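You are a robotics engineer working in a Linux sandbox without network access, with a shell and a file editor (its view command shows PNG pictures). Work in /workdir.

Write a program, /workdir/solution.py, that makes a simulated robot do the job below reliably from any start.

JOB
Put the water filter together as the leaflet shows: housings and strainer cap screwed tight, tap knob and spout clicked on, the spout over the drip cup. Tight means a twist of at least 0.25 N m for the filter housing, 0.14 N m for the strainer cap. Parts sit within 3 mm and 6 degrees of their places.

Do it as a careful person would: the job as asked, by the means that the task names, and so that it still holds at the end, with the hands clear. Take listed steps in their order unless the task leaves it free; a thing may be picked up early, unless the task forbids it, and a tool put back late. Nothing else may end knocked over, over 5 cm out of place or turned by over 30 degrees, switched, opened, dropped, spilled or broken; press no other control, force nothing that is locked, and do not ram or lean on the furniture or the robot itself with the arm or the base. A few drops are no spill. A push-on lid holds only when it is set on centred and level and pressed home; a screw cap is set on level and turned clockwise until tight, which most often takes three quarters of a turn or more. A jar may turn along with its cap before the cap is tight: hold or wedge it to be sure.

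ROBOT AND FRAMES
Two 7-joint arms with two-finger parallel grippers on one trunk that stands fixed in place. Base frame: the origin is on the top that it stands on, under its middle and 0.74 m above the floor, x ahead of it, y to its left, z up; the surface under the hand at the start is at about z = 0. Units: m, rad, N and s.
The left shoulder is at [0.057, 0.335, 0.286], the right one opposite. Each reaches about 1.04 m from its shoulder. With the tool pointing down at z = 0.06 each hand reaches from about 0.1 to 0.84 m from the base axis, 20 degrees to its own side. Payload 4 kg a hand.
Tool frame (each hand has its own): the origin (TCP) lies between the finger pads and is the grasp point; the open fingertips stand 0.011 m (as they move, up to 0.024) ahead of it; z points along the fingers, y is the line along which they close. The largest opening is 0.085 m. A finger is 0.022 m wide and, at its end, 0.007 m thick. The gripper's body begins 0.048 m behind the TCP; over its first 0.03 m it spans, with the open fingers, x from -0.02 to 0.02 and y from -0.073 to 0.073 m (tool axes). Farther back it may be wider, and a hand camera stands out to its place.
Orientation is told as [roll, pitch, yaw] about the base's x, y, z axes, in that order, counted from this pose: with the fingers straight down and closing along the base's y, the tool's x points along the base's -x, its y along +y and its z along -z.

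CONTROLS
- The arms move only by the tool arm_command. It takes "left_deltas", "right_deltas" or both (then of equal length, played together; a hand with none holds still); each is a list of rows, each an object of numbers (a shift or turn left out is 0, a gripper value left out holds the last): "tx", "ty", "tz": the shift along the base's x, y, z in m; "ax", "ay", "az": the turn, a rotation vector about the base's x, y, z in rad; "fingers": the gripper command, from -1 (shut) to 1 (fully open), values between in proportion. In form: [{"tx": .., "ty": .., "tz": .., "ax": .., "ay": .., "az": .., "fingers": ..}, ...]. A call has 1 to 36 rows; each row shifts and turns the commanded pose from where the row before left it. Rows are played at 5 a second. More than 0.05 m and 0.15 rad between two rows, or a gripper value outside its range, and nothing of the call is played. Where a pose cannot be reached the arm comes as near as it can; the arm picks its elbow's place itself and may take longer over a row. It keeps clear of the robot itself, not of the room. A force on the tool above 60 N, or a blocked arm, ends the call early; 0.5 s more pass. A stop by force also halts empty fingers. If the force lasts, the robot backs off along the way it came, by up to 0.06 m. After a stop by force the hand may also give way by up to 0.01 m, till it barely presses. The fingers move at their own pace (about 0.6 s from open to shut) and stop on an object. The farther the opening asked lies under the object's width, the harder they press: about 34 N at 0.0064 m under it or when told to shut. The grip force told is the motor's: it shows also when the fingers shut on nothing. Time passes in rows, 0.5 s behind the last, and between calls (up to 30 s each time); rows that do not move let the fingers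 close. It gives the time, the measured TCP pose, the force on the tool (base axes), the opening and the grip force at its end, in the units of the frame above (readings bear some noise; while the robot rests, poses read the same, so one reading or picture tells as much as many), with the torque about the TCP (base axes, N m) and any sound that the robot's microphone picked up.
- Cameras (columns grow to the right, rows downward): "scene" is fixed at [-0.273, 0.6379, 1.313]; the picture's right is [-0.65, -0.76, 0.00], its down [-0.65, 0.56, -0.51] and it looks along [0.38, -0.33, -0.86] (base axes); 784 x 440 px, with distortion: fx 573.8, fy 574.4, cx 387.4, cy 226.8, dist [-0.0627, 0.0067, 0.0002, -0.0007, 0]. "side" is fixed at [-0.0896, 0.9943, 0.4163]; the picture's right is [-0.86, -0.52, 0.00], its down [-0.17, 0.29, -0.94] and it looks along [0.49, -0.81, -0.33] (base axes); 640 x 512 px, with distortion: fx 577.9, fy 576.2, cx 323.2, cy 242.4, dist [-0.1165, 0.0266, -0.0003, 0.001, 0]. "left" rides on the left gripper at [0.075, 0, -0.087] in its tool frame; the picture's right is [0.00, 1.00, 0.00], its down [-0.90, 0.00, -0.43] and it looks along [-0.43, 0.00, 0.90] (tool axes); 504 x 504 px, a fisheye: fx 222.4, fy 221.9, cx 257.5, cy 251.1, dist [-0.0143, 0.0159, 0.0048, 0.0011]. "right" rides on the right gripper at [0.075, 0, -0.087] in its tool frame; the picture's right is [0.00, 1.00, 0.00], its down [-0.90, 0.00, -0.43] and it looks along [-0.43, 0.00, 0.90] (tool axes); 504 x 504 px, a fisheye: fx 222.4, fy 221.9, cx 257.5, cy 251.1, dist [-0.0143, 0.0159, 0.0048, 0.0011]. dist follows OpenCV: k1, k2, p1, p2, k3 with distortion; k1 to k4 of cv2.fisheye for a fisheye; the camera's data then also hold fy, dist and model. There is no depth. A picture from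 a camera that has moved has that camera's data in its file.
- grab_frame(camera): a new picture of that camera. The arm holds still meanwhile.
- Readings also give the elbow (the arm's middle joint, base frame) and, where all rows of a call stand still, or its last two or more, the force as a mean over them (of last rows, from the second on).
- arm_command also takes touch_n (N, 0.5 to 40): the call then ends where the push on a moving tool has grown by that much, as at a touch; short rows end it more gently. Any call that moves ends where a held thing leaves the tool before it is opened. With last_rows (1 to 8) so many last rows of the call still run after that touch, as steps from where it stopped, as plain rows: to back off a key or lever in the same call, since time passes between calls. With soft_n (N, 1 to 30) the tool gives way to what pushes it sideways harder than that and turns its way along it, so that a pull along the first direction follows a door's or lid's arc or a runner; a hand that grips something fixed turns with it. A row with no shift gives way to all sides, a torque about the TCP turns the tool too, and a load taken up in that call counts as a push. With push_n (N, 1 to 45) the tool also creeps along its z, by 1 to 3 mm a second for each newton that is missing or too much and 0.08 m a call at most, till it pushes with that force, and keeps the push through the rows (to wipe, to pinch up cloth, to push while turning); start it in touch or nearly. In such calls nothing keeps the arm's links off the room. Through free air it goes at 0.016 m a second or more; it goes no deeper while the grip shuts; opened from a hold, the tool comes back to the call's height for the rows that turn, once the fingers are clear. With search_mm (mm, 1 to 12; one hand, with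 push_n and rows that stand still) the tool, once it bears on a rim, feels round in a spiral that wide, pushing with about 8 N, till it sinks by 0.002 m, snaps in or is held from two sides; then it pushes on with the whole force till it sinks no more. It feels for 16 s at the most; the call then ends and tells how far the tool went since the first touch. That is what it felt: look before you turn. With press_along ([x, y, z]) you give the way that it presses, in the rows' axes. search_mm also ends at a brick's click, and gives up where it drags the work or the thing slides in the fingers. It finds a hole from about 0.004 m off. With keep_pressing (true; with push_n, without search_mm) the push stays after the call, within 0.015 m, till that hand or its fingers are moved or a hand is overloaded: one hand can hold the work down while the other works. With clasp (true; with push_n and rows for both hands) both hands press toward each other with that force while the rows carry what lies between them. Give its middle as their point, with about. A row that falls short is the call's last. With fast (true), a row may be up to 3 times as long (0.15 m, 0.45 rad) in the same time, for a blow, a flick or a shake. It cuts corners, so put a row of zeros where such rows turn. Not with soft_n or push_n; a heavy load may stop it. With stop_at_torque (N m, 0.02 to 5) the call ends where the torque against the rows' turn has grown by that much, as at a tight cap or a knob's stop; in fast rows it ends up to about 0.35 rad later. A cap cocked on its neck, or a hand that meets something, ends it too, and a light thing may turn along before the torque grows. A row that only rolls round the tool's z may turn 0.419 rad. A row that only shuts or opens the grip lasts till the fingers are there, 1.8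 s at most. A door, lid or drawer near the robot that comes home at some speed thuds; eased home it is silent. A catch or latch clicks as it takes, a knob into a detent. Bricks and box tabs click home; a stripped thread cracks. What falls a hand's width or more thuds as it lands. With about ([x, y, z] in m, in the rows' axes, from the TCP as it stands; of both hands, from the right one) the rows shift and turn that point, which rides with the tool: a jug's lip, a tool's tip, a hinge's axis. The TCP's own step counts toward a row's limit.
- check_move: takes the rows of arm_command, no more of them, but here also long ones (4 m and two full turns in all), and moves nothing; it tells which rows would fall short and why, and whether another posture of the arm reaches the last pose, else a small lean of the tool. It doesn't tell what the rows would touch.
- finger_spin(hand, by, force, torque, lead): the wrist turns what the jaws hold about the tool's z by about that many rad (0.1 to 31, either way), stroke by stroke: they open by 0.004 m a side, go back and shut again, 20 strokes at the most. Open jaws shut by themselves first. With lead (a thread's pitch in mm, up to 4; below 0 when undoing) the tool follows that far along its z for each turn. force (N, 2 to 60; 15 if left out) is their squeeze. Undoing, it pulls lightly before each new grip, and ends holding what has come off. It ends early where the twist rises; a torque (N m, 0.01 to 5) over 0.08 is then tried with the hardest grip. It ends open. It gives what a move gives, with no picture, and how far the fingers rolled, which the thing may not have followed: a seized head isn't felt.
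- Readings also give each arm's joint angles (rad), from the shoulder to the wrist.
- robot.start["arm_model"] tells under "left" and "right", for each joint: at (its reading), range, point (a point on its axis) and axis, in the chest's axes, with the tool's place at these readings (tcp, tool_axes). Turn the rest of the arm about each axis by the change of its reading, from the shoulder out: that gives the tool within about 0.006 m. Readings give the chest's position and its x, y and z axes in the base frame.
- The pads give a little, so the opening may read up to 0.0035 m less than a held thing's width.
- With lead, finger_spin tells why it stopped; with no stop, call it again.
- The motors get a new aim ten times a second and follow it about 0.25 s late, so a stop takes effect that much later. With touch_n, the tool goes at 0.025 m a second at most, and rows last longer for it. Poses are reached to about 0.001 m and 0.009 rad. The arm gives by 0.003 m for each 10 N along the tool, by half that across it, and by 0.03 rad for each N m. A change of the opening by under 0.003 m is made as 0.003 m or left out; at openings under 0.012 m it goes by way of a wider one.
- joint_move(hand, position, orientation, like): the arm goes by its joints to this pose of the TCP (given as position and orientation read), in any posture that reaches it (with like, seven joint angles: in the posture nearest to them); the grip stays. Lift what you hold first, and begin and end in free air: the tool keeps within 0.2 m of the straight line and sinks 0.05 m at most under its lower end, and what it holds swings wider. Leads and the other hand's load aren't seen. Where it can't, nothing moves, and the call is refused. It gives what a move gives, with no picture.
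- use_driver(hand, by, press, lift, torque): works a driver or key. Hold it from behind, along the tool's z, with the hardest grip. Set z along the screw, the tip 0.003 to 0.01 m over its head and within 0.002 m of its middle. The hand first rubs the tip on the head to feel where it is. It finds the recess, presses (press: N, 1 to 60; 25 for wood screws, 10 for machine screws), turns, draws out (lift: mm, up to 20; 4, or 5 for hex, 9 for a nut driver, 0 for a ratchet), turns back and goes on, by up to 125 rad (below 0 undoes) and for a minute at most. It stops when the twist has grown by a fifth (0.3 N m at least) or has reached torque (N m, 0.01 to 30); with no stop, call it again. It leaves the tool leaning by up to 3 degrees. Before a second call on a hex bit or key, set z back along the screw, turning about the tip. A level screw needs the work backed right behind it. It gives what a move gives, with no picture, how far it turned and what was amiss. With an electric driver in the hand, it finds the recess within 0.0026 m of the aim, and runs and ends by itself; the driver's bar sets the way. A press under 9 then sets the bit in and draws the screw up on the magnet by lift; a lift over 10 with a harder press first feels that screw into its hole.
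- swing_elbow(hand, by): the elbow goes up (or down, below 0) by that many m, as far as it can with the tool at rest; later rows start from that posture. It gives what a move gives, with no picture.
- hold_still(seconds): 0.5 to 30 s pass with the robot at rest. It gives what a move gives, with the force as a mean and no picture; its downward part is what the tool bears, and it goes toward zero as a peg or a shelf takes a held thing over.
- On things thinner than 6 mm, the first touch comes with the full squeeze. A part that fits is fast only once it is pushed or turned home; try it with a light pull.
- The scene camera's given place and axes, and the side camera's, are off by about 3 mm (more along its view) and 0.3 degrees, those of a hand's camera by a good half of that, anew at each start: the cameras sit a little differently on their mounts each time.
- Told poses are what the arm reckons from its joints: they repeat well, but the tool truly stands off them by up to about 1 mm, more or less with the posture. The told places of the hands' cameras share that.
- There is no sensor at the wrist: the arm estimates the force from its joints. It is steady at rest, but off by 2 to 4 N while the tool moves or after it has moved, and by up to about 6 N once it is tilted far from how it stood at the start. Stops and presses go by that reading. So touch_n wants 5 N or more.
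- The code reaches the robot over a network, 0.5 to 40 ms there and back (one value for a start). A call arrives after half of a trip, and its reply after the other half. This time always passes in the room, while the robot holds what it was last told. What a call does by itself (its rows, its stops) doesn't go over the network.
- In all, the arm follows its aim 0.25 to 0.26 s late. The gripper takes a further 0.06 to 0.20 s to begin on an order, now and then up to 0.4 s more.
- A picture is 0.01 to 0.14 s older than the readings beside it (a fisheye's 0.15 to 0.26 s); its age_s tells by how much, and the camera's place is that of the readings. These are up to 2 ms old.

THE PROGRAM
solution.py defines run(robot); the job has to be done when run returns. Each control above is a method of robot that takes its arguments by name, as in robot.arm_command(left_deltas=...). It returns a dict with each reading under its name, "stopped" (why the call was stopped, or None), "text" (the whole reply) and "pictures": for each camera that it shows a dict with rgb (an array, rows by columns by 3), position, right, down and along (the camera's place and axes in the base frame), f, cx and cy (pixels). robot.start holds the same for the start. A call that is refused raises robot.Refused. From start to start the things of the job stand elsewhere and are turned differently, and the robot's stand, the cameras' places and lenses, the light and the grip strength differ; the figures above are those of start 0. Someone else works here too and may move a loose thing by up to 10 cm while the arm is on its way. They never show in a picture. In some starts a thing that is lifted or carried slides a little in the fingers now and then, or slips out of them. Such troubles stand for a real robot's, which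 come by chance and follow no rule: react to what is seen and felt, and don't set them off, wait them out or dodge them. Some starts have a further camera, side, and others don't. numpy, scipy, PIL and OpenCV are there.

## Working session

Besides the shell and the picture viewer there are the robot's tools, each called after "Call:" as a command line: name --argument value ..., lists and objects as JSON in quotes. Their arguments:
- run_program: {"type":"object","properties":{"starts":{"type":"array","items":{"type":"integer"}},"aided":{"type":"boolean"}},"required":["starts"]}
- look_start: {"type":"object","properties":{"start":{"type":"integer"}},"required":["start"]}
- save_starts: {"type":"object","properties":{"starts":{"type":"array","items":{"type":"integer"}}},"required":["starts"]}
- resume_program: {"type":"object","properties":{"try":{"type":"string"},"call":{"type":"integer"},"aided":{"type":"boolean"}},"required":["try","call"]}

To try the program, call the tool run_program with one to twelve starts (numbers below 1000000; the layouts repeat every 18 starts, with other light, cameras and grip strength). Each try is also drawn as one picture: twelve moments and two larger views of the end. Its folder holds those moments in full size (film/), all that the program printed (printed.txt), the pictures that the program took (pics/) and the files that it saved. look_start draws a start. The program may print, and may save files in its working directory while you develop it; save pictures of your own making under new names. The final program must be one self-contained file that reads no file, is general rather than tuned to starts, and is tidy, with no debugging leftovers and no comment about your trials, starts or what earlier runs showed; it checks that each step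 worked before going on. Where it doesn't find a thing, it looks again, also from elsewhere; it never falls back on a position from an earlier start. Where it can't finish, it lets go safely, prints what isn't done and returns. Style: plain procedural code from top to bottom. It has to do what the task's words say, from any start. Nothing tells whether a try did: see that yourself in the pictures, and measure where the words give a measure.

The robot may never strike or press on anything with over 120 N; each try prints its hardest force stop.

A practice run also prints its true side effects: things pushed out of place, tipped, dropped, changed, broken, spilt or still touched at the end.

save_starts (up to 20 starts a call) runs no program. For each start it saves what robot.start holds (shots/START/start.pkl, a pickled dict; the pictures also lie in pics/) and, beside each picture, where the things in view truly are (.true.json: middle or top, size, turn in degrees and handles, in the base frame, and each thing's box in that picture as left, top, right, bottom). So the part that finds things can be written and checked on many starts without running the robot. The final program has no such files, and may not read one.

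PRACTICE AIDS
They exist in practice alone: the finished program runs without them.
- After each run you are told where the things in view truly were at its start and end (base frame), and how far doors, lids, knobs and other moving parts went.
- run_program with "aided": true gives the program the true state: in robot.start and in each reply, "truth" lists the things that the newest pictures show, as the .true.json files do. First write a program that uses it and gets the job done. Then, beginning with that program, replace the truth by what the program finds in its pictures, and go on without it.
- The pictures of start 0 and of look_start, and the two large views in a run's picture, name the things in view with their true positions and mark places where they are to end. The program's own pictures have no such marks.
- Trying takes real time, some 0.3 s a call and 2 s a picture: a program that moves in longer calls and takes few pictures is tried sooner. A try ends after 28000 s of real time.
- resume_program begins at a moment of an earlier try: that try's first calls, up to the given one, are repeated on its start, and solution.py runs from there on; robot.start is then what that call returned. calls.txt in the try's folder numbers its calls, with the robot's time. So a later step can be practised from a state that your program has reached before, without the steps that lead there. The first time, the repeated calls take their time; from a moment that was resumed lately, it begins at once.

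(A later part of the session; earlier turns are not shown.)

```bash
cd /workdir; cat src/d_find.py
```

```text
def make_scan(views, low, high):
    return dict(views=views, area=np.array([low, high], float), maps={}, screens=solids_of(W['things'], ['leaflet']))


def things_of(kind):
    return [thing for thing in W['things'] if thing['kind'] == kind]


def covers(thing, p, margin=0.):
    """Whether a point lies over the base or a tray."""
    half = KINDS[thing['kind']]['solids'][0][1]
    return (np.abs((p - thing['pose'][:3, 3]) @ thing['pose'][:3, :2]) < half[:2] + margin).all()


def floor_under(p):
    return max([0] + [height for kind, height in (('tray', .004), ('base', DECK)) for t in things_of(kind) if covers(t, p)])


def find_large(kind, scan, yaws, count=1):
    found = []
    for T in candidates(kind, pose(R=spin(Z, yaws)), scan, .005, count + 3):
        thing = dict(kind=kind, pose=T)
        thing['match'] = fit(thing, scan['views'], STANDING, scan['screens'], (8, 6, 5, 4, 3, 2))
        found.append(thing)
    kept = []
    for thing in sorted(found, key=lambda t: -t['match']):
        if thing['match'] > .25 and all(np.linalg.norm(thing['pose'][:3, 3] - t['pose'][:3, 3]) > .2 for t in kept):
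            kept.append(thing)
    return kept[:count]


def find_table(scan):
    """The table's two corners: on each side, the first long straight edge on the way out from the robot."""
    flat = top_view(scan, 0, .005)
    grid = [scan['area'][0, axis] + .005 * np.arange(flat.shape[axis]) for axis in (0, 1)]
    inner = np.array([(-.03, -.5), (.62, .38)])
    corners = np.zeros((2, 2))
    for axis, other, share in ((0, 1, 65), (1, 0, 35)):
        band = np.moveaxis(flat, axis, 0)[:, (grid[other] > inner[0, other]) & (grid[other] < inner[1, other])]
        step, where = np.percentile(np.abs(band[2:] - band[:-2]).sum(-1), share, axis=1), grid[axis][1:-1]
        for side, beyond in enumerate((inner[0, axis] - where, where - inner[1, axis])):
            strength = step * (beyond > 0)
            corners[side, axis] = where[np.argmin(np.where(strength > .4 * strength.max(), beyond, 9))]
    return corners


def stances_of(kind):
    """The ways a part can rest on a level surface at height 0, in groups that are searched together."""
    spec, yaws = KINDS[kind], spin(Z, circle(64))
    if kind == 'ring':
        return [pose((0, 0, .0105))[None], pose((0, 0, .0025))[None]]
    if kind == 'spout':
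        return [pose(R=yaws @ spin(Y, -.035)), pose((0, 0, .011), np.vstack([yaws @ spin(X, way * 1.62) for way in (1, -1)]))]
    return [pose((0, 0, spec['half']))[None], pose((0, 0, spec['radius']), yaws[:32:2] @ spin(Y, np.pi / 2))]


def leaning_spouts():
    """The ways the spout can hang from the base with its bend on the table."""
    R = np.vstack([spin(Z, circle(40)) @ spin(X, way * 1.87) @ spin(Z, roll) for way in (1, -1) for roll in (-.45, 0, .45)])
    return raised(pose(R=R), .006 - (GOOSENECK @ R[:, 2].T).min(0))


def views_near(views, p):
    """The nearest few pictures in which the robot does not hide this place."""
    def remoteness(view):
        return np.linalg.norm(eye(view)[:3, 3] - p) + 1 - sample(view, p[None, None])[1][0, 0]
    return sorted(views, key=remoteness)[:5]


def core(thing):
    """Points well inside the thing."""
    if thing['kind'] == 'ring':
        return carry(thing['pose'], spin(Z, circle(12)) @ X * .025)
    return np.vstack([carry(T, np.outer(np.linspace(-.8, .8, 5) * half[-1], Z)) for T, half in solids_of([thing])])


def middle(thing):
    return core(thing).mean(0)


def bottom(kind, T):
    """The height of a part's lowest point at this pose."""
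    return min(S[2, 3] - abs(S[2, 2]) * half[1] - np.hypot(*S[2, :2]) * half[0] for S, half in solids_of([dict(kind=kind, pose=T)]))


def settle(thing, views, others, reaches=(4, 3, 2, 2)):
    """Fits a resting part to the pictures, trying also the ways of resting that look much like this one."""
    kind, T = thing['kind'], thing['pose']
    if kind != 'spout' and abs(T[2, 2]) < .5 and not thing.get('askew'):
        T = pose(T[:3, 3], turn(np.cross(T[:3, 2], unit(T[:3, 2] * (1, 1, 0)))) @ T[:3, :3])
    options = [dict(thing, pose=T)] + [dict(thing, pose=T @ FLIP)] * (kind == 'housing')
    if kind == 'strainer':
        options += [dict(kind=kind, pose=shifted(stance, (*T[:2, 3], floor_under(T[:3, 3]))), askew=False)
                    for group in stances_of(kind) for stance in group[::2]]
    for option in options:
        spread = ASKEW if option.get('askew') else STANDING if abs(option['pose'][2, 2]) > .9 else LYING
        option['match'] = fit(option, views, spread, others, reaches, pose(middle(option)))
    best = max(options, key=lambda option: option['match'])
    if kind == 'housing':
        # Its two ends differ little, so what earlier pictures showed still counts for half.
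        lead = thing.get('lead', 0) / 2 + options[0]['match'] - options[1]['match'] + .15 * right_way_round(options[0], views, others)
        best = dict(options[int(lead < 0)], lead=min(abs(lead), .2))
    elif 'mouth' in KINDS[kind] and right_way_round(best, views, others) < 0:
        best['pose'] = best['pose'] @ FLIP
        best['match'] = match(best, views, others)
    thing.update(best)


def try_askew(thing, views, others):
    """Lets the part leave its level rest, if the pictures clearly show it leaning on something or raised."""
    free = dict(thing, askew=True)
    for reaches in ((7, 5, 4), (4, 3, 2, 2)):
        settle(free, views, others, reaches)
    tilt = np.arccos(min(1, abs(free['pose'][:3, 2] @ thing['pose'][:3, 2])))
    differs = thing['kind'] == 'spout' or tilt > .09 or middle(free)[2] > middle(thing)[2] + .004
    sunk = min(map(floor_under, core(free))) - bottom(free['kind'], free['pose'])
    if free['match'] > thing['match'] + .04 and differs and sunk < (.006 if thing['kind'] == 'spout' and tilt > .09 else .002):
        thing.update(free)


def screens(without=None):
    """What can hide a thing from a camera."""
    return solids_of([thing for thing in W['things'] if thing is not without and thing['kind'] not in ('tray', 'rails')])


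def stands_at(thing, seat):
    """Whether a part stands on this seat, however it is turned."""
    T = np.linalg.inv(W['base']['pose'] @ seat) @ thing['pose']
    return np.hypot(*T[:2, 3]) < .005 and abs(T[2, 3]) < .013 and abs(T[2, 2]) > .93


def light_in_neck(views):
    """For each picture that looks into the neck, how light it is there beside the deck: an empty neck is dark."""
    ring, others = spin(Z, circle(8)) @ X, solids_of(W['things'], ['cap', 'housing', 'spout', 'leaflet'])
    points = carry(W['base']['pose'], np.array([(*NECK, .06) + .003 * ring, (*NECK, DECK) + .026 * ring]))
    shares = []
    for view in views:
        camera = eye(view)[:3, 3]
        colours, clear = sample(view, points)
        if unit(camera - points[0, 0])[2] > .8 and clear[0].min() > .99 and unhidden(points[0], camera, others).all():
            shares.append(np.median(colours[0, :, 1]) / np.median(colours[1, :, 1]))
    return shares


def within(thing, area):
    points = core(thing)
    return (np.abs(points[:, :2] - area.mean(0)) < np.ptp(area, axis=0) / 2).all() and points[:, 2].min() > 0


def has_room(thing):
    """Whether a part would be on its seat there, or clear of all that is known."""
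    seated = any(stands_at(thing, seat) for kind, _, seat in STEPS if kind == thing['kind'])
    return ((seated or gap(core(thing), screens() + TRUNK).min() > .001)
            and all(apart(thing['pose'], known['pose']) > .015 for known in things_of(thing['kind'])))


def guesses_for(kind, scan, count):
    """Poses in which a part may be found, in rounds: on the table, on the base and, for the spout, between the two."""
    solids = screens() + TRUNK
    for floor in (.002, DECK):
        poses = [T for stances in stances_of(kind) for T in candidates(kind, raised(stances, floor), scan, .0025, count, solids)]
        poses = [raised(T, floor_under(T[:3, 3]) - floor) for T in poses if abs(floor_under(T[:3, 3]) - floor) < .01]
        if floor == DECK:
            poses += [W['base']['pose'] @ seat for name, _, seat in STEPS if name == kind]
        elif kind == 'spout':
            poses += [tray['pose'] @ pose(R=spin(Z, yaw)) @ SPOUT_ON_TRAY for tray in things_of('tray') for yaw in (0, np.pi)]
        yield poses
    if kind == 'spout':
        yield candidates(kind, leaning_spouts(), scan, .0025, count, solids)


def find_parts(kind, scan, count, share):
    """Adds up to so many parts of one kind to the known things, if their match is this share of a sure one."""
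    found = []
    for poses in guesses_for(kind, scan, 3 * count + 7) if count else ():
        fitted, others = [dict(kind=kind, pose=T) for T in poses], screens() + TRUNK
        for thing in fitted:
            settle(thing, views_near(scan['views'], middle(thing)), others)
        for rank, thing in enumerate(sorted(fitted, key=lambda t: -t['match'])):
            if rank < count + 2 or (kind == 'spout' and abs(thing['pose'][2, 2]) < .9):
                try_askew(thing, views_near(scan['views'], middle(thing)), others)
            thing['match'] -= .15 * sum(gone['kind'] == kind and apart(gone['pose'], thing['pose']) < .02 for gone in W['gone'])
        for thing in sorted(fitted, key=lambda t: -t['match']):
            likely = thing['match'] > share * KINDS[kind]['sure'] and within(thing, scan['area'])
            if len(found) < count and likely and has_room(thing):
                found.append(thing)
                W['things'].append(thing)
        if len(found) == count:
            return found
    if kind == 'strainer' and count and min(light_in_neck(scan['views']), default=0) > .6:
        found = [dict(kind=kind, pose=W['base']['pose'] @ seat) for name, _, seat in STEPS if name == kind]
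        W['things'] += found
    return found
```

```bash
cd /workdir; cat src/e_move.py src/g_plan.py
```

```text
# ---------------------------------------------------------------- moving

PARK = np.array([0, -.25, 0, 1, 0, 1.9, 0])
# Hands and loads travel at this height or above, well clear of any loose part.
HIGH = .15
# The last look at a part is taken from this far back along the fingers.
NEAR = .05


def call(control, **arguments):
    """Works one of the robot's controls, keeps its readings and tells whether it ran to its end."""
    W['now'] = getattr(W['robot'], control)(**arguments)
    return not W['now']['stopped']


def other(hand):
    return HANDS[hand == 'left']


def joints(hand):
    return np.array(W['now'][hand + '_joint angles'])


def width(hand):
    return W['now'][hand + '_gripper_width']


def tool(hand):
    R = Rotation.from_euler('xyz', W['now'][hand + '_orientation']).as_matrix()
    return pose(W['now'][hand + '_position'], R @ DOWN)


def play(hand, rows, **options):
    return all(call('arm_command', **{hand + '_deltas': rows[i:i + 36]}, **options) for i in range(0, len(rows), 36))


def fingers(opening):
    return [{'fingers': float(np.clip(2 * opening / OPEN - 1, -1, 1))}]


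def rows_of(shift, twist, step):
    count = max(1, int(np.ceil(np.linalg.norm(shift) / step)), int(np.ceil(np.linalg.norm(twist) / .141)))
    return [dict(zip(('tx', 'ty', 'tz', 'ax', 'ay', 'az'), (np.r_[shift, twist] / count).tolist()))] * count


def line(hand, T, step=.03, told=None, **options):
    """Goes straight to the pose; told is the pose last commanded, for when a load has bent the arm away from it."""
    here = tool(hand) if told is None else told
    return play(hand, rows_of(T[:3, 3] - here[:3, 3], turn_between(here[:3, :3], T[:3, :3]), step), **options)


def feel(hand, T, step=.005, force=7, near=.002):
    """Goes straight toward the pose until something is touched, and gives how far it stays short."""
    left = apart(tool(hand), T)
    for _ in range(4):
        arrived = line(hand, T, step, touch_n=force)
        before, left = left, apart(tool(hand), T)
        if arrived or left < near or before - left < .001:
            break
    return left


def arm_solids(hand, q):
    T, elbow = forward(hand, q)
    wrist = backed(T, WRIST)[:3, 3]
    return [rod(W['arm'][hand]['shoulder'], elbow, .065), rod(elbow, wrist, .06), rod(wrist, backed(T, -.025)[:3, 3], .1)]


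def walls():
    """The walls to the right of the table and ahead of it."""
    (_, right), (front, _) = W['table']
    return [box((0, right - .505, 0), (2, .5, 2)), box((front + .512, 0, 0), (.5, 2, 2))]


def room(without=None):
    """All that stands still: the trunk, the things, the walls, the table and whatever may lie beyond its left edge."""
    return (TRUNK + solids_of([thing for thing in W['things'] if thing is not without]) + walls()
            + [box((0, 0, -.5), (2, 2, .5)), box((0, W['table'][1, 1] + .53, 0), (2, .5, .1))])


def clearance(hand, q, balls, solids):
    centres, radii = robot_balls(hand, q, balls)
    return gap(centres, solids, .085) - radii


def load():
    return next((thing for thing in W['things'] if 'held' in thing), None)


def load_balls():
    """Balls, in the tool frame, that cover the part in the hand."""
    held = [dict(kind=load()['kind'], pose=load()['held'])] if load() else []
    return [np.c_[carry(T, np.outer(np.linspace(-1, 1, 6) * max(half[1] - half[0] / 2, 0), Z)), [half[0]] * 6]
            for T, half in solids_of(held)]


def effort_of(hand, way):
    """How long a way through these joint angles takes; a load is better not carried higher than need be."""
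    return (np.abs(np.diff(way, axis=0)).max(1) + .3).sum() + (6 * forward(hand, way)[0][:, 2, 3].max() if load() else 0)


def route(hand, goal):
    """The quickest clear way to these joint angles, as a list of joint angles, or None."""
    start, shoulder = joints(hand), W['arm'][hand]['shoulder']
    balls = np.vstack([finger_balls(max(width(hand), 0)), hand_balls(max(width(hand), 0)), *load_balls()])
    tallest = .115 if things_of('leaflet') else .28
    solids = room(load()) + arm_solids(other(hand), joints(other(hand))) + [box((0, 0, 0), (2, 2, tallest))]
    ends = np.array([start, goal])
    end_poses, end_room = forward(hand, ends)[0], clearance(hand, ends, balls, solids).min(1)
    stops = []
    for q, T in zip(ends, end_poses):
        out = (backed(T, WRIST)[:3, 3] - shoulder) * (1, 1, 0)
        lifts = [up * Z + pull * (.42 * unit(out) - out) for up, pull in ((.07, 0), (.16, 0), (.12, .6), (.26, 1))]
        above, slack = inverse(hand, shifted(np.array([T] * len(lifts)), np.array(lifts)))
        above[:, 6] = q[6]
        stops.append([None, *above[slack > .03]])
    hubs = [None] + [np.r_[pan, lean, 0, bend, 0, np.pi - lean - bend, (start[6] + goal[6]) / 2]
                     for pan in (start[0], (start[0] + goal[0]) / 2, goal[0], 0) for lean, bend in ((.2, 1.8), (.2, 1.5), (-.1, 1.5))]
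    ways = [[q for q in (start, a, hub, b, goal) if q is not None] for a, hub, b in itertools.product(stops[0], hubs, stops[1])]
    known, best, least = {}, None, .012
    for way in sorted(ways, key=lambda way: effort_of(hand, np.array(way))):
        lack = 0
        for a, b in zip(way, way[1:]):
            key = a.tobytes(), b.tobytes()
            if key not in known and lack < least:
                q = np.linspace(a, b, 4 + int(np.abs(b - a)[:6].max() / .04 + abs(b - a)[6] / .15))
                wanted = (end_room - .3 * np.abs(end_room) + .2 * apart(forward(hand, q)[0][:, None], end_poses)).min(1)
                known[key] = (np.minimum(wanted, .02) - clearance(hand, q, balls, solids).min(1)).max()
            lack = max(lack, known.get(key, 0))
        if lack <= 0:
            return way[1:]
        if lack < least:
            best, least = way[1:], lack
    return best


def swing(hand, goal):
    """Goes by the joints, in pieces so short that the tool neither sinks nor strays on them."""
    for pieces in range(1, 8):
        q = np.linspace(joints(hand), goal, 8 * pieces + 1)
        path = forward(hand, q)[0]
        parts = np.array([path[i:i + 9, :3, 3] for i in range(0, 8 * pieces, 8)])
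        if ((parts[:, ::8, 2].min(1) - parts[:, :, 2].min(1)).max() < .03
                and np.linalg.norm(parts[:, 4] - parts[:, ::8].mean(1), axis=1).max() < .12):
            break
    return all(call('joint_move', hand=hand, position=T[:3, 3].tolist(), like=like.tolist(),
                    orientation=Rotation.from_matrix(T[:3, :3] @ DOWN).as_euler('xyz').tolist())
               for T, like in zip(path[8::8], q[8::8]))


def travel_by_joints(hand, goal):
    if np.abs(goal - joints(hand)).max() < .08 and apart(forward(hand, goal)[0], tool(hand)) < .002:
        return True
    for _ in range(2):
        way = route(hand, goal)
        try:
            return way is not None and all(swing(hand, q) for q in way)
        except W['robot'].Refused:
            # A load close to the robot's body has to be drawn clear of it first.
            if tool(hand)[0, 3] > .3 or not line(hand, shifted(tool(hand), (.06, 0, .04))):
                break
    return False


def park(hand):
    return np.abs(joints(hand) - PARK).max() < .2 or travel_by_joints(hand, PARK)


def travel(hand, T):
    """Brings the tool to a pose high over the table, with the other arm out of the way."""
    goal, slack = inverse(hand, T)
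    return slack > 0 and park(other(hand)) and travel_by_joints(hand, goal)


def look(hand):
    call('hold_still', seconds=.5)
    return make_view(W['robot'].grab_frame(camera=hand)['pictures'][hand], hand, W['now'])


# ---------------------------------------------------------------- choosing grips

def grips_of(kind):
    """The ways to hold a part: tool poses in its frame, the width between the pads, and how poor each hold is."""
    spec, grips = KINDS[kind], []
    if kind == 'ring':
        for side, roll, pitch, depth in itertools.product((1, -1), np.arange(-3, 4) * .14, (0, .14, -.14), (.003, .0018)):
            T = backed(pose((0, side * .025, 0), spin(X, roll) @ spin(Y, pitch) @ DOWN), tip(.006) - depth)
            grips.append((T, .007, 2 * abs(roll) + 4 * abs(pitch) + 1.2 * (depth < .002)))
    else:
        balls = np.vstack([finger_balls(spec['opening']), hand_balls(spec['opening'])])
        tilts = np.radians([0] + [way * tilt for tilt in (10, 20, 30, 38, 46, 55, 72, 90) for way in (1, -1)])
        depths = (-.004, .001, .006) if spec['opening'] < .04 else (.005, .011)
        places = [(low, high, across, z) for low, high, across in spec['holds'] for z in np.arange(high - .003, low + .007, -.005)]
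        for (low, high, across, place), tilt, depth in itertools.product(places, tilts, depths):
            for yaw in [0] if kind != 'spout' else circle(2 if across < .015 else 4):
                T = backed(pose(place * Z, spin(Z, yaw) @ spin(Y, tilt) @ DOWN), tip(across) - depth)
                x, _, z = carry(np.linalg.inv(T), np.outer(np.arange(low + .0005, high, .001), Z)).T
                contact = .001 * ((np.abs(x) < .0105) & (z < tip(across) - .0005)).sum()
                if contact > .006 and (gap(carry(T, balls[:, :3]), spec['solids']) > balls[:, 3]).all():
                    grips.append((T, across, 2 * max(0, 1 - contact / .018) + .5 * (kind == 'spout') * (yaw < 3 or across > .015)))
        if kind in ('housing', 'cap', 'knob', 'cup'):
            grips += [(FLIP @ T, across, poor) for T, across, poor in grips if -.9 < T[2, 2] < -.1]
    return [np.array(column) for column in zip(*grips)]


def unfitness(kind, grips):
    """How badly each grip serves for fitting the part.

    What clicks on needs a straight push, and a long part that the camera sees end on may swing unnoticed.
    """
    if kind in CLICKS:
        return 7 * (1 + grips[:, 2, 2])
    sight = np.arccos(np.abs(unit(carry(grips, [CAMERA])[:, 0])[:, 2]))
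    return 8 * np.maximum(0, 1 - sight / .42) * (KINDS[kind]['half'] > .04)


def turns_of(kind, count=36):
    """The turns that leave a part looking the same."""
    turns = pose(R=spin(Z, circle(1 if kind == 'spout' else count)))
    return np.vstack([turns, FLIP @ turns]) if 'either_way' in KINDS[kind] else turns


def over(T):
    """The pose at the height of travel from which the tool comes to T: down first, then along its fingers."""
    near = backed(T, NEAR)
    return raised(near, np.maximum(0, HIGH - backed(near, -.024)[..., 2, 3]))


def lift_of(kind, T):
    """How far a part at this pose is raised to come to the height of travel."""
    return max(.04, HIGH - bottom(kind, T))


def rate(hand, thing, tools, lift, opening=None, margin=1.):
    """How awkward it is to grip or let go of the part with the tool at each of these poses; inf where it cannot be done.

    margin scales the room that is asked for: plans get all of it, so that they survive small corrections.
    """
    spec, flat = KINDS[thing['kind']], tools.reshape(-1, 4, 4)
    shut = opening or (.006 if thing['kind'] == 'ring' else spec['holds'][0][2])
    opening = opening or spec['opening']
    pads = np.vstack([finger_balls(opening), finger_balls(shut)[:4], finger_balls(shut)[13:17]])
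    balls = np.vstack([pads, hand_balls(opening)])
    solids = room(thing) + arm_solids(other(hand), PARK)
    index = np.flatnonzero(flat[:, 2, 2] < -.5)
    T = flat[index]
    path = np.array([T, backed(T, .02), backed(T, NEAR), over(T), raised(T, .3 * lift), raised(T, lift)])
    q, slack = inverse(hand, path)
    good = (slack.min(0) > .04 * margin) & (np.abs(q - q[0])[..., 4:].max((0, 2)) < 1)
    tight = np.ones((2, len(T)))
    for step in q:
        room_left = clearance(hand, step[good], balls, solids)
        tight[:, good] = np.minimum(tight[:, good], [room_left[:, :len(pads)].min(1), room_left[:, len(pads):].min(1)])
        good &= (tight[0] > .0015 * margin - .0012 * (thing['kind'] == 'ring')) & (tight[1] > .004 * margin)
    cost = .8 * np.arccos(np.clip(-T[:, 2, 2], -1, 1)) + .06 * np.abs(q[0, :, 6])
    for weight, amount, enough in ((1.2, tight[0], .006), (1.5, tight[1], .02), (1, slack.min(0), .3), (.7, np.abs(q[..., 5]).min(0), .45)):
        cost += weight * np.maximum(0, 1 - amount / enough)
    for failed_hand, failed in W['failed']:
        cost += 2 * ((failed_hand == hand) & (apart(T, failed) < .03) & ((T[:, :3, :3] * failed[:3, :3]).sum((1, 2)) > 2.8))
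    costs = np.full(len(flat), np.inf)
    costs[index[good]] = cost[good]
    return costs.reshape(tools.shape[:-2])


def rate_site(hand, thing, T, grips, margin=1.):
    """For each grip, the cost and the tool's pose at the best turn of the part, when it is at T."""
    tools = (T @ turns_of(thing['kind']))[None] @ grips[:, None]
    costs = rate(hand, thing, tools, lift_of(thing['kind'], T), margin=margin)
    return costs.min(1), tools[np.arange(len(grips)), costs.argmin(1)]


def on_base(seat):
    """A pose on the base, which is taken to stand level."""
    T = W['base']['pose']
    return pose((T @ seat)[:3, 3], spin(Z, np.arctan2(T[1, 0], T[0, 0])) @ seat[:3, :3])


def free_spots(thing, lying, count):
    """Poses in which a part can be put down on its way: on the bare table, or for an upright spout loosely in its socket."""
    spec = KINDS[thing['kind']]
    if thing['kind'] == 'spout' and not lying:
        spots = [on_base(pose((*SPOUT_SOCKET, .0375), spin(Z, yaw))) for yaw in circle(12)]
        others = solids_of([t for t in W['things'] if t is not thing and t is not W['base']])
        return [T for T in spots if gap(core(dict(thing, pose=T)), others).min() > .02]
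    x, y = np.meshgrid(np.arange(.12, W['table'][1, 0] - .1, .02), np.arange(W['table'][0, 1] + .15, W['table'][1, 1] - .07, .02))
    places = np.stack([x, y, np.full_like(x, .005)], -1).reshape(-1, 3)
    solids = TRUNK + solids_of([t for t in W['things'] if t is not thing])
    reach = np.abs([np.linalg.norm((places - W['arm'][hand]['shoulder'])[:, :2], axis=1) - .46 for hand in HANDS])
    merit = gap(places, solids, .08) - (.2 * np.maximum(0, reach - .18) + .02 * reach).sum(0)
    stances = [pose(spec['half'] * Z)] if not lying else pose(spec['radius'] * Z, spin(Z, circle(6)) @ spin(Y, np.pi / 2))
    if thing['kind'] == 'spout':
        stances = stances_of('spout')[1][::8] @ pose((.02, 0, -.07))
    spots = []
    for _ in range(count):
        place = places[merit.argmax()] * (1, 1, 0)
        merit[np.linalg.norm(places - place, axis=1) < .1] = -9
        spots += [shifted(stance, place) for stance in stances]
    return [T for T in spots if gap(core(dict(thing, pose=T)) * (1, 1, 0) + .005 * Z, solids).min() > spec['radius'] + .02]


def can_shift(thing, way, solids):
    """Whether a part can go this way from where it rests without running into anything."""
    room_left = gap(core(thing) + np.linspace(0, 1, 9)[:, None, None] * way, solids).min(1)
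    return room_left.min() > min(room_left[0], KINDS[thing['kind']]['radius']) - .004


def plan_move(thing, goal):
    """The cost, hand, tool pose and width for picking a part up, and the spot to put it down on first, if it needs one."""
    kind = thing['kind']
    grips, widths, poor = grips_of(kind)
    poor = np.array([poor + .25 * (hand != W['hand']) for hand in HANDS])

    def rated(T):
        return [np.array(column) for column in zip(*[rate_site(hand, thing, T, grips) for hand in HANDS])]

    picks, tools = rated(thing['pose'])
    if not np.isfinite(picks.min()) or not can_shift(thing, .12 * Z, screens(thing)):
        return None
    ends = rated(raised(goal, LET_GO.get(kind, 0)))[0] + unfitness(kind, grips)
    spots, first = [None], np.zeros(ends.shape, int)
    for lying in (False, True)[:1 + (kind != 'ring')]:
        if (poor + picks + ends).min() < 3.5 + 2.5 * lying:
            break
        for spot in free_spots(thing, lying, 3 if lying else 5):
            there = rated(spot)[0]
            by_spot = there + (poor + there + ends).min() + .5
            first[by_spot < ends], ends = len(spots), np.minimum(ends, by_spot)
            spots.append(spot)
    cost = poor + picks + ends
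    best = np.unravel_index(cost.argmin(), cost.shape)
    return (cost[best], HANDS[best[0]], tools[best], widths[best[1]], spots[first[best]]) if np.isfinite(cost[best]) else None


def nudges(thing):
    """The ways to push or roll a part: where the fingertips start, their stroke, how far the part goes, and whether it rolls."""
    spec, T = KINDS[thing['kind']], thing['pose']
    centre, radius, axis = T[:3, 3], spec['radius'], unit(T[:3, 2] * (1, 1, 0))
    ways, behind, low = spin(Z, circle(12)) @ X, radius, bottom(thing['kind'], T) + min(.006, spec['half'])
    if thing['kind'] == 'spout':
        centre = centre + .037 * T[:3, 2]
    elif abs(T[2, 2]) < .7:
        ways, behind = (axis, -axis), spec['half']
        for way, count in itertools.product(np.outer((.7, -.7), radius * np.cross(Z, axis)), (1, 2)):
            yield centre + (radius + .003) * Z - (count - 1) * way, 2 * count * way, count * way, True
    for way, length in itertools.product(ways, (.02, .04)):
        yield np.r_[centre[:2], low] - (behind + .015) * way, (length + .006) * way, length * way, False


def plan_nudge(thing):
    """The hand, its pose, its stroke and whether that rolls the part, to bring it to where fingers fit around it; or None."""
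    leans = [np.eye(3)] + [turn(lean * axis) for lean in (.3, .55, .8) for axis in spin(Z, circle(12)) @ X]
    tips = backed(pose(R=np.vstack([lean @ spin(Z, circle(24)) @ DOWN for lean in leans])), tip(0))
    tips = raised(tips, -carry(tips, finger_balls(0)[:, :3])[..., 2].min(1))
    grips, options = grips_of(thing['kind'])[0], []
    for start, stroke, way, rolling in nudges(thing):
        moved, tools = dict(thing, pose=shifted(thing['pose'], way)), shifted(tips, start)
        if within(moved, W['table']) and can_shift(thing, way, room(thing)):
            gripping = min(rate_site(hand, thing, moved['pose'], grips)[0].min() for hand in HANDS)
            for hand in HANDS:
                # A copy is rated at the start, so that the part itself counts as being in the way there.
                cost = np.max([rate(hand, part, shifted(tools, share * stroke), .04, .001)
                               for part, share in ((dict(thing), 0), (thing, .5), (thing, 1))], 0)
                cost += min(gripping, 9) - 20 * gap(core(moved), screens(thing) + TRUNK + walls()).min()
                options.append((cost.min(), hand, tools[cost.argmin()], stroke, rolling))
    cost, *plan = min(options, key=lambda option: option[0], default=[np.inf])
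    return plan if np.isfinite(cost) else None


def plan_twist(thing, grip, opening, strokes):
    """The hand, first tool pose and length of stroke for turning clockwise over a part on the base, or None."""
    tools, options = thing['pose'] @ pose(R=spin(Z, -circle(72))) @ grip, []
    for hand in HANDS:
        cost = rate(hand, thing, tools, .04, opening)
        for stroke in strokes:
            worst = np.max([np.roll(cost, -i) for i in range(stroke // 5 + 1)], 0)
            options.append((worst.min() + 200 / stroke + .5 * (hand != W['hand']), hand, tools[worst.argmin()], np.radians(stroke)))
    cost, *plan = min(options, key=lambda option: option[0])
    return plan if np.isfinite(cost) else None
```

```bash
cd /workdir; cat src/h_look.py
```

```text
# ---------------------------------------------------------------- keeping track of things

# Places and headings of the left hand for looking over the table; the right hand mirrors them.
LOOKOUTS = [[(.35, .15, .33, -1.57), (.24, .08, .33, -2.6), (.5, .1, .35, 0),
             (.48, .38, .35, .3), (.33, .4, .33, 1.57), (.16, .46, .42, 2.9)],
            [(.3, .42, .33, 2.2), (.45, .4, .33, 1), (.42, .25, .33, -.5), (.3, .02, .33, -1.2), (.2, .15, .33, -2.9)]]
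# The plainest parts are sought first, so that the others are not mistaken for them.
SEARCH_ORDER = ('carbon cartridge', 'mineral cartridge', 'knob', 'ring', 'cap', 'spout',
                'sediment cartridge', 'housing', 'cup', 'strainer')


def lookouts(hand, tour):
    side = W['arm'][hand]['side']
    return [pose((x, side * y, z), spin(Z, np.pi + side * heading) @ DOWN) for x, y, z, heading in LOOKOUTS[tour]]


def look_around(hand, place):
    """Pictures of one place from three sides, taken by turning the hand about its own axis as low over it as is safe."""
    shoulder = W['arm'][hand]['shoulder'] * (1, 1, 0)
    out = place * (1, 1, 0) - shoulder
    balls = np.vstack([finger_balls(OPEN), hand_balls(OPEN), *load_balls()])
    for height in (.2, .26, .33):
        q = inverse(hand, pose(shoulder + unit(out) * np.clip(np.linalg.norm(out), .27, .6) + height * Z, DOWN))[0]
        goals = np.array([np.r_[q[:6], roll * np.sign(joints(hand)[6] + 1e-6)] for roll in (2.1, 0, -2.1)])
        if clearance(hand, goals, balls, room(load())).min() > .02:
            return [look(hand) for goal in goals if park(other(hand)) and travel_by_joints(hand, goal)]
    return []


def forget(things):
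    W['things'] = [thing for thing in W['things'] if not any(thing is gone for gone in things)]


def loose_parts():
    return [thing for thing in W['things'] if thing['kind'] in SEARCH_ORDER and 'seat' not in thing and 'held' not in thing]


def missing(kind):
    return sum(step[0] == kind for step in STEPS) - len(things_of(kind))


def move_base(T):
    W['base']['pose'] = T
    for thing in W['things']:
        if 'seat' in thing:
            thing['pose'] = T @ thing['seat']


def find_base(scan):
    found = find_large('base', scan, circle(120))
    if found and 'base' not in W:
        W['base'] = found[0]
        W['things'] += found
        calibrate(W['base'], STANDING, scan['views'], scan['screens'])
    elif found:
        move_base(found[0]['pose'])
    return bool(found)


def sits(thing, views):
    """Whether the pictures show a part on its seat and the right way up, as far as they can show it."""
    seen, others, views = dict(thing), screens(thing), views_near(views, middle(thing))
    if thing['kind'] == 'strainer':
        return np.median(light_in_neck(views) or [1]) > .52
    views = [view for view in views if in_sight(thing, view, others) > .3]
    if not views:
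        return True
    share = fit(seen, views, (.002, .002, .001, .005, .005, .005), others) / KINDS[thing['kind']]['sure']
    flipped = 'mouth' in KINDS[thing['kind']] and right_way_round(seen, views, others) < 0
    return share > .7 and apart(seen['pose'], thing['pose']) < .005 and not flipped


def check_seats(views):
    """Forgets the parts that only rested on their seats and are no longer there."""
    forget([thing for thing in W['things'] if 'seat' in thing and 'fast' not in thing and not sits(thing, views)])


def survey(views=()):
    """Finds everything afresh, and looks from other places and right up to the edges if something stays unseen."""
    views = list(views)
    for tour, margin in enumerate((.025, -.005)):
        for hand in (W['hand'], other(W['hand'])):
            if width(hand) > .02:
                play(hand, fingers(0))
            views += [look(hand) for T in lookouts(hand, tour) if travel(hand, T)]
            W['hand'] = hand
        if not things_of('leaflet'):
            W['things'] += find_large('leaflet', make_scan(views, (.3, -.5), (.9, .4)), np.arange(-.3, .31, .03))
            W['table'] = find_table(make_scan(views, (-.22, -1), (.86, .86)))
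        scan = make_scan(views, W['table'][0] + margin, W['table'][1] - margin)
        if not find_base(scan):
            continue
        forget(things_of('tray'))
        scan['maps'].clear()
        W['things'] += find_large('tray', scan, circle(120)[:60], 2)
        check_seats(views)
        for thing in loose_parts():
            settle(thing, views_near(views, middle(thing)), screens(thing))
            if thing['match'] < KINDS[thing['kind']]['sure']:
                forget([thing])
        for share in (1, .7):
            for kind in SEARCH_ORDER:
                find_parts(kind, scan, missing(kind), share)
        for ring in things_of('ring'):
            note_rails(ring)
        if not any(missing(kind) for kind in SEARCH_ORDER):
            break


def note_rails(ring):
    """A ring that lies raised on a tray rests on two rails."""
    for tray in things_of('tray'):
        if covers(tray, ring['pose'][:3, 3]) and ring['pose'][2, 3] > .012:
            forget([rails for rails in things_of('rails') if apart(rails['pose'], ring['pose']) < .04])
            W['things'].append(dict(kind='rails', pose=pose((*ring['pose'][:2, 3], 0), tray['pose'][:3, :3])))


def find_again(thing):
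    """Seeks a part that is no longer where it was: nearby first, then all over the table."""
    forget([thing])
    place = middle(thing)
    low, high = np.maximum(place[:2] - .19, W['table'][0] + .025), np.minimum(place[:2] + .19, W['table'][1] - .025)
    W['hand'] = min(HANDS, key=lambda hand: np.linalg.norm(place - W['arm'][hand]['shoulder']) + .1 * (hand != W['hand']))
    views = look_around(W['hand'], place)
    if len(views) < 2 or not find_parts(thing['kind'], make_scan(views, low, high), 1, 1):
        survey(views)


def follow_base(view, around, least=.42):
    """Fits the base to a picture, most closely around one place on it; False if it is not where it was."""
    base = dict(kind='base', pose=on_base(np.eye(4)))
    base['pose'][2, 3], others = 0, screens(W['base'])
    if fit(base, [view], (.01, .01, .0007, .003, .003, .05), others, (7, 5, 3, 2, 2), pose(around)) < least:
        return in_sight(base, view, others) < .12
    move_base(base['pose'])
    return True


def find_base_again(hand):
    views = []
    for T in sorted(lookouts(hand, 0), key=lambda T: apart(T, W['base']['pose']))[:4]:
        views += [look(hand)] if travel(hand, T) else []
    centre = W['base']['pose'][:2, 3]
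    return find_base(make_scan(views, centre - .35, centre + .35))


def follow_parts(view, target):
    """Fits the loose parts around the target to a picture, and gives the first that is not where it was."""
    for thing in sorted(loose_parts(), key=lambda thing: apart(thing['pose'], target['pose'])):
        others, seen = screens(thing), dict(thing)
        if thing is target or (apart(thing['pose'], target['pose']) < .16 and in_sight(thing, view, others) > .7):
            settle(seen, [view], others, (7, 5, 3, 2, 2))
            share = seen['match'] / KINDS[thing['kind']]['sure']
            if share > (.6 if thing is target else .9):
                thing.update(seen)
                if thing['kind'] == 'ring':
                    note_rails(thing)
            elif share < .3 or thing is target:
                return thing
    return None


def follow_load(thing, hand, view):
    """Fits the held part to a picture. It may have slid or swung between the pads, but that has to show clearly."""
    T, kind = tool(hand), thing['kind']
    pads, others, sure = backed(T, -.015), screens(thing), KINDS[kind]['sure']
    turns = {'ring': (.1, .05, .05), 'spout': (.03, .03, .05)}.get(kind, (.004, .03, .004))
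    thing['pose'] = T @ thing['held']
    options = [(max(.5 * sure, match(thing, [view], others)), thing['pose'])]
    for slide, angle in itertools.product((0 * Z, .007 * Z, .014 * Z, .006 * X, -.006 * X), (0, .15, -.15, .35, -.35)):
        slip = pads @ pose(slide, spin(X if kind == 'ring' else Y, angle)) @ np.linalg.inv(pads)
        seen = dict(thing, pose=slip @ thing['pose'])
        share = fit(seen, [view], (.002, .001, .002, *turns), others, (7, 5, 3, 2, 2), pads)
        moved = np.linalg.norm(core(seen) - core(thing), axis=1).max()
        options.append((share - .25 * moved / (moved + .008), seen['pose']))
        if len(options) == 2 and share > 1.2 * sure:
            break
    thing['pose'] = max(options, key=lambda option: option[0])[1]
    thing['held'] = np.linalg.inv(T) @ thing['pose']


def calibrate_hand(hand):
    """Looks at the base from all round, once for each hand, which shows exactly where its camera sits."""
    if hand in W['calibrated']:
        return
    views, base, before = look_around(hand, W['base']['pose'][:3, 3]), dict(W['base']), dict(W['mount'])
    calibrate(base, (.02, .02, .0003, .005, .005, .1), views, screens(W['base']))
    if len(views) == 3 and match(base, views, screens(W['base'])) > .3:
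        W['calibrated'].add(hand)
    else:
        W['mount'] = before
```

```bash
cd /workdir; cat src/j_job.py
```

```text
# ---------------------------------------------------------------- handling parts

def holds(hand, thing):
    return width(hand) > thing['across'] - .004


def rise(hand):
    line(hand, raised(tool(hand), max(0, HIGH + .024 - tool(hand)[2, 3])))


def withdraw(hand):
    """Draws the open hand back along its fingers and up."""
    T = tool(hand)
    feel(hand, backed(T, .02), force=12)
    line(hand, backed(T, NEAR))
    line(hand, over(T))


def sink(hand, height):
    """Lowers the tool gently until it bears, at most to this height."""
    feel(hand, raised(tool(hand), height - tool(hand)[2, 3]), .002, 6, .006)


def press(hand, force, **options):
    """Presses straight down, and tells whether a click was heard."""
    play(hand, [{}] * 6, push_n=force, press_along=[0, 0, -1], **options)
    return any(sound in str(W['now'].get('heard')) for sound in ('snap', 'click'))


def approach(thing, hand, T, opening=None):
    """Brings the fingers to a part, looking at it on the way; False if that has to be planned anew."""
    calibrate_hand(hand)
    grip, start = np.linalg.inv(thing['pose']) @ T, thing['pose']
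    if not travel(hand, over(T)):
        W['failed'].append((hand, T))
        return False
    W['hand'] = hand
    play(hand, fingers(opening or KINDS[thing['kind']]['opening']))
    for back in (NEAR, 0)[int(apart(over(T), backed(T, NEAR)) < .04):]:
        gone = follow_parts(look(hand), thing)
        T = thing['pose'] @ grip
        changed = thing['pose'][:3, 2] @ start[:3, 2] < .99 or apart(thing['pose'], start) > .015
        if gone or changed or rate(hand, thing, T, .04, opening, .1) == np.inf:
            rise(hand)
            if gone:
                W['gone'].append(gone)
                find_again(gone)
            elif not changed:
                W['failed'].append((hand, T))
            return False
        if back == 0:
            line(hand, backed(T, NEAR), .005)
        if feel(hand, backed(T, back)) > .0025:
            W['failed'].append((hand, T))
            withdraw(hand)
            return False
    return True


def nudge(thing):
    """Pushes or rolls a part out of a tight spot with the shut fingertips; False if there is no way to."""
    plan = plan_nudge(thing)
    if plan is None:
        return False
    hand, T, stroke, rolling = plan
    if approach(thing, hand, T, .001):
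        if rolling:
            sink(hand, tool(hand)[2, 3] - .012)
            play(hand, rows_of(stroke, 0 * Z, .003), push_n=5, press_along=[0, 0, -1])
        else:
            feel(hand, shifted(tool(hand), stroke), .004, 10)
            line(hand, shifted(tool(hand), -.005 * unit(stroke)))
        feel(hand, raised(tool(hand), .02), force=12)
        withdraw(hand)
        find_again(thing)
    return True


def pick(thing, hand, T, across):
    """Grips a part and lifts it to the height of travel."""
    nominal = np.linalg.inv(T) @ thing['pose']
    if not approach(thing, hand, T):
        return False
    thing['across'], thing['taken from'], T = across, thing['pose'], tool(hand)
    play(hand, fingers(across - .01))
    if holds(hand, thing) and width(hand) < across + .004:
        thing['held'] = np.linalg.inv(T) @ thing['pose']
        thing['held'][1, 3] = nominal[1, 3]
        if feel(hand, raised(T, .025), force=12) < .003 or not holds(hand, thing):
            line(hand, raised(T, lift_of(thing['kind'], thing['pose'])), .02)
            thing.pop('askew', None)
            return True
        line(hand, T, .005)
        del thing['held']
        if thing['kind'] in CLICKS and any(stands_at(thing, seat) for kind, _, seat in STEPS if kind == thing['kind']):
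            thing['fast'] = True
    W['failed'].append((hand, T))
    play(hand, fingers(KINDS[thing['kind']]['opening']))
    withdraw(hand)
    return False


def aim(thing, goal, near):
    """The tool's pose that brings the held part to the goal, turned as little as may be from the pose near."""
    options = goal @ turns_of(thing['kind'], 180) @ np.linalg.inv(thing['held'])
    return options[(options[:, :3, :3] * near[:3, :3]).sum((1, 2)).argmax()]


def line_up(thing, hand, goal, seat):
    """Carries the held part to just over its goal, or its seat if it has one, and gives the tool's pose for it there, or None."""
    for attempt in range(3):
        goal = goal if seat is None else on_base(seat)
        (cost,), (T,) = rate_site(hand, thing, goal, np.linalg.inv(thing['held'])[None], .3)
        lift = lift_of(thing['kind'], goal)
        if cost == np.inf or not holds(hand, thing):
            return None
        if not travel(hand, raised(T, lift)):
            W['failed'].append((hand, T))
            continue
        for height, lower in ((lift, .028), (.028, .012)):
            view = look(hand)
            if not holds(hand, thing):
                return None
            thing['pose'] = tool(hand) @ thing['held']
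            if height == lift or match(thing, [view], screens(thing)) < .7 * KINDS[thing['kind']]['sure']:
                follow_load(thing, hand, view)
            if seat is not None and not follow_base(view, goal[:3, 3], .25 if attempt else .42):
                line(hand, raised(T, lift))
                find_base_again(hand)
                break
            goal = goal if seat is None else on_base(seat)
            before, T = T, aim(thing, goal, T)
            if apart(T, before) > .004 and rate(hand, thing, T, lift, margin=.1) == np.inf:
                line(hand, raised(before, lift))
                break
            line(hand, raised(T, height), .005)
            if lower < .02:
                return T
            if feel(hand, raised(T, lower)) > .003:
                line(hand, raised(T, lift))
                break
    return None


def set_down(hand, T, beyond, short, search):
    """Lowers the held part from just over T until it bears, feeling for its hole if told to and if it stays too high."""
    height = T[2, 3]
    if feel(hand, raised(T, .006), .004) < .002:
        feel(hand, raised(T, -beyond), .002, 6, beyond + .002)
    if search and tool(hand)[2, 3] > height + short:
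        press(hand, 9, search_mm=5)
        sink(hand, height - beyond)
    return tool(hand)[2, 3] < height + short


def click_home(hand):
    """Presses the held part on, and tells whether it clicked or at least withstands a light pull."""
    return any(press(hand, force) for force in (24, 32)) or feel(hand, raised(tool(hand), .008), .001, 8) > .004


def put(thing, hand, goal, seat=None):
    """Sets the held part down, on its way or on its seat, and lets go; False if it is still held or was lost."""
    kind, drop, clicks = thing['kind'], 0, seat is not None and thing['kind'] in CLICKS
    if seat is not None:
        drop = LET_GO.get(kind, 0)
    elif kind == 'spout' and goal[2, 2] > .99 and covers(W['base'], goal[:3, 3]):
        seat, drop = pose((*SPOUT_SOCKET, .0375), on_base(np.eye(4))[:3, :3].T @ goal[:3, :3]), .003
    for _ in range(3):
        T = line_up(thing, hand, goal, None if seat is None else raised(seat, drop))
        if T is None:
            break
        beyond, short = .012 if kind == 'ring' else 0 if drop else .004, .01 if seat is None else SHORT.get(kind, .008)
        down = set_down(hand, T, beyond, short, seat is not None and kind != 'ring')
        if down and holds(hand, thing) and (not clicks or click_home(hand)):
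            thing['pose'] = goal if seat is None else on_base(seat)
            if clicks:
                thing['fast'] = True
            del thing['held']
            play(hand, fingers(KINDS[kind]['opening']))
            withdraw(hand)
            return True
        feel(hand, raised(tool(hand), .03), force=15)
        line(hand, raised(T, lift_of(kind, goal)))
    return False


def put_aside(thing, hand):
    """Gets rid of a part that could not be fitted in the grip that it has; if it fell, everything is sought anew."""
    spots = [spot for lying in (False, True) for spot in free_spots(thing, lying, 3)] if holds(hand, thing) else []
    if any(holds(hand, thing) and put(thing, hand, spot) for spot in spots + [thing['taken from']]):
        return
    let_go(hand)
    survey(look_around(hand, tool(hand)[:3, 3]))


def let_go(hand):
    """Lowers what the hand still holds until it rests on something, and leaves it there."""
    thing = load()
    if thing and holds(hand, thing):
        feel(hand, raised(tool(hand), .02 - tool(hand)[2, 3]), force=6)
        play(hand, fingers(KINDS[thing['kind']]['opening']))
        withdraw(hand)
    forget([thing])
    rise(hand)


def fetch(kind, seat):
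    """Brings a part of this kind to its seat or one stage nearer to it; False if no way to is seen."""
    parts = [thing for thing in loose_parts() if thing['kind'] == kind]
    plans = [(thing, plan_move(thing, on_base(seat))) for thing in parts]
    plans = [(plan[0], thing, *plan[1:]) for thing, plan in plans if plan]
    if not plans:
        return any(nudge(thing) for thing in parts)
    _, thing, hand, T, across, spot = min(plans, key=lambda plan: plan[0])
    where = (on_base(seat), seat) if spot is None else (spot,)
    if pick(thing, hand, T, across) and not put(thing, hand, *where):
        put_aside(thing, hand)
    return True


# ---------------------------------------------------------------- making parts fast

def come_over(thing, grip, opening, strokes):
    """Brings an open hand upright over a part on the base, and gives the hand, its pose at the part and its stroke, or None."""
    for attempt in range(3):
        plan = plan_twist(thing, grip, opening, strokes)
        if plan is None:
            break
        hand, T, stroke = plan
        calibrate_hand(hand)
        if not travel(hand, over(T)):
            W['failed'].append((hand, T))
            continue
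        W['hand'] = hand
        play(hand, fingers(opening))
        view = look(hand)
        if not follow_base(view, thing['pose'][:3, 3], .25 if attempt else .42):
            find_base_again(hand)
            continue
        seen = dict(thing)
        if thing['kind'] in THREADS and fit(seen, [view], (.002, .002, .0005, .003, .003, .003), screens(thing)) < .3:
            break
        T[:2, 3] = seen['pose'][:2, 3]
        line(hand, over(T), .005)
        return hand, T, stroke
    return None


def press_ring(ring):
    """Pushes a ring down around its socket, with a fingertip on either side and again across; whether it lies flat."""
    plan = come_over(ring, backed(pose(.0025 * Z, DOWN), tip(.049)), .049, [90])
    if plan is None:
        return False
    hand, start, stroke = plan
    short = []
    for T in (start, pose(start[:3, 3], spin(Z, -stroke) @ start[:3, :3])):
        line(hand, raised(T, .03))
        short.append(feel(hand, T, .003, 10))
        line(hand, raised(T, .03))
    rise(hand)
    return max(short) < .003


def height_of_top(hand, about):
    """Feels with the shut fingertips how high the top of the part under the hand is."""
    play(hand, fingers(0))
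    feel(hand, raised(tool(hand), about + .01 + tip(0) - tool(hand)[2, 3]))
    sink(hand, about - .004 + tip(0))
    height = tool(hand)[2, 3] - tip(0)
    withdraw(hand)
    return height


def screw(thing):
    """Turns a housing or the cap clockwise, stroke by stroke, and tells whether it is tight."""
    spec, (pitch, tight), turns = KINDS[thing['kind']], THREADS[thing['kind']], thing.get('turns', 0)
    across, home = 2 * spec['radius'], raised(thing['seat'], -pitch * (TURNS - turns))
    grip = backed(pose((spec['half'] - .018 - pitch * (TURNS - turns)) * Z, DOWN), tip(across))
    plan = come_over(thing, grip, spec['opening'], (160, 125, 90, 60, 40))
    if plan is None:
        return False
    hand, T, stroke = plan
    going, stops, told = feel(hand, raised(T, pitch * (TURNS - turns))) < .003, 0, tool(hand)
    while going and stops < 2 and turns < TURNS + 1.5:
        start = raised(T, pitch * max(0, TURNS - turns))
        line(hand, start, told=told)
        play(hand, fingers(across - .008))
        before, going = tool(hand), abs(width(hand) - across) < .004
        if going:
            sinking = -pitch * np.clip(TURNS - turns, 0, stroke / 2 / np.pi) * Z
            free = play(hand, rows_of(sinking, -stroke * Z, .01), stop_at_torque=tight)
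            told = pose(start[:3, 3] + sinking, spin(Z, -stroke) @ start[:3, :3]) if free else tool(hand)
            gained = -turn_between(before[:3, :3], tool(hand)[:3, :3])[2]
            turns, stops = turns + gained / 2 / np.pi, 0 if free else 1 if gained > .6 else stops + 1
            if gained > 1:
                # The part has swung the hand about the thread's true axis: the next stroke is centred on that.
                R = spin(Z, -gained)[:2, :2]
                T[:2, 3] = np.linalg.solve(np.eye(2) - R, tool(hand)[:2, 3] - R @ before[:2, 3])
        play(hand, fingers(spec['opening']))
    withdraw(hand)
    done = stops >= 2 and abs(turns - TURNS) < .5
    if going and not done:
        # The turns do not add up, so the part's height has to tell how far down its thread it is.
        top = on_base(home)[2, 3] + spec['half']
        left = np.clip((height_of_top(hand, top) - top) / pitch, 0, TURNS)
        done, turns = left < 1, TURNS - left
    thing['turns'] = TURNS if done else min(turns, TURNS)
    thing['seat'] = raised(home, pitch * (TURNS - thing['turns']))
    return done


def finish(thing, step):
    """Presses or screws down a part that stands on its seat, and counts the step as done once it is seen to be."""
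    kind, _, seat = STEPS[step]
    thing.setdefault('seat', seat)
    move_base(W['base']['pose'])
    if kind in THREADS and screw(thing):
        thing['fast'] = True
    done = 'fast' in thing or (press_ring(thing) if kind == 'ring' else kind not in THREADS)
    move_base(W['base']['pose'])
    view = look(W['hand'])
    if not follow_base(view, thing['pose'][:3, 3], .33):
        find_base_again(W['hand'])
    if 'fast' not in thing and not sits(thing, [view]):
        find_again(thing)
    elif done:
        thing['step'] = step


# ---------------------------------------------------------------- the job

def steps_left():
    return sorted(set(range(len(STEPS))) - {thing.get('step') for thing in W['things']})


def advance(step):
    """Does the next thing that a step of the leaflet needs; False if nothing could be tried."""
    kind, _, seat = STEPS[step]
    for thing in things_of(kind):
        upright = thing['pose'][2, 2] > 0 or 'either_way' in KINDS[kind]
        if stands_at(thing, seat) and upright and (kind not in CLICKS or 'fast' in thing):
            finish(thing, step)
            return True
    return fetch(kind, seat)


def assemble():
    """Works through the leaflet, always at the first step that is not done, and looks the filter over at the end."""
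    effort, step = np.zeros(len(STEPS)), None
    while steps_left() and effort.max() < 20:
        if step != steps_left()[0]:
            step, W['failed'] = steps_left()[0], []
        effort[step] += 1
        if not advance(step):
            effort[step] += 5
            survey()
        if not steps_left():
            check_seats(look_around(W['hand'], on_base(pose((*CUP_RING, 0)))[:3, 3]))


def run(robot):
    W.clear()
    W.update(robot=robot, now=robot.start, things=[], gone=[], failed=[], hand='left', calibrated=set(),
             mount={hand: np.eye(4) for hand in HANDS}, table=np.array([(-.1, -.6), (.66, .42)]))
    load_arms(robot.start)
    try:
        for hand in HANDS:
            play(hand, fingers(0) + rows_of(max(0, .33 - tool(hand)[2, 3]) * Z, 0 * Z, .03))
        survey()
        if 'base' in W:
            assemble()
    except robot.Refused as refusal:
        print('The robot refused a move:', refusal)
        let_go(W['hand'])
    for hand in HANDS:
        park(hand)
    left = [STEPS[step][1] for step in steps_left()]
    print('Not fitted: ' + ', '.join(left) if left else 'The water filter is put together.')
```

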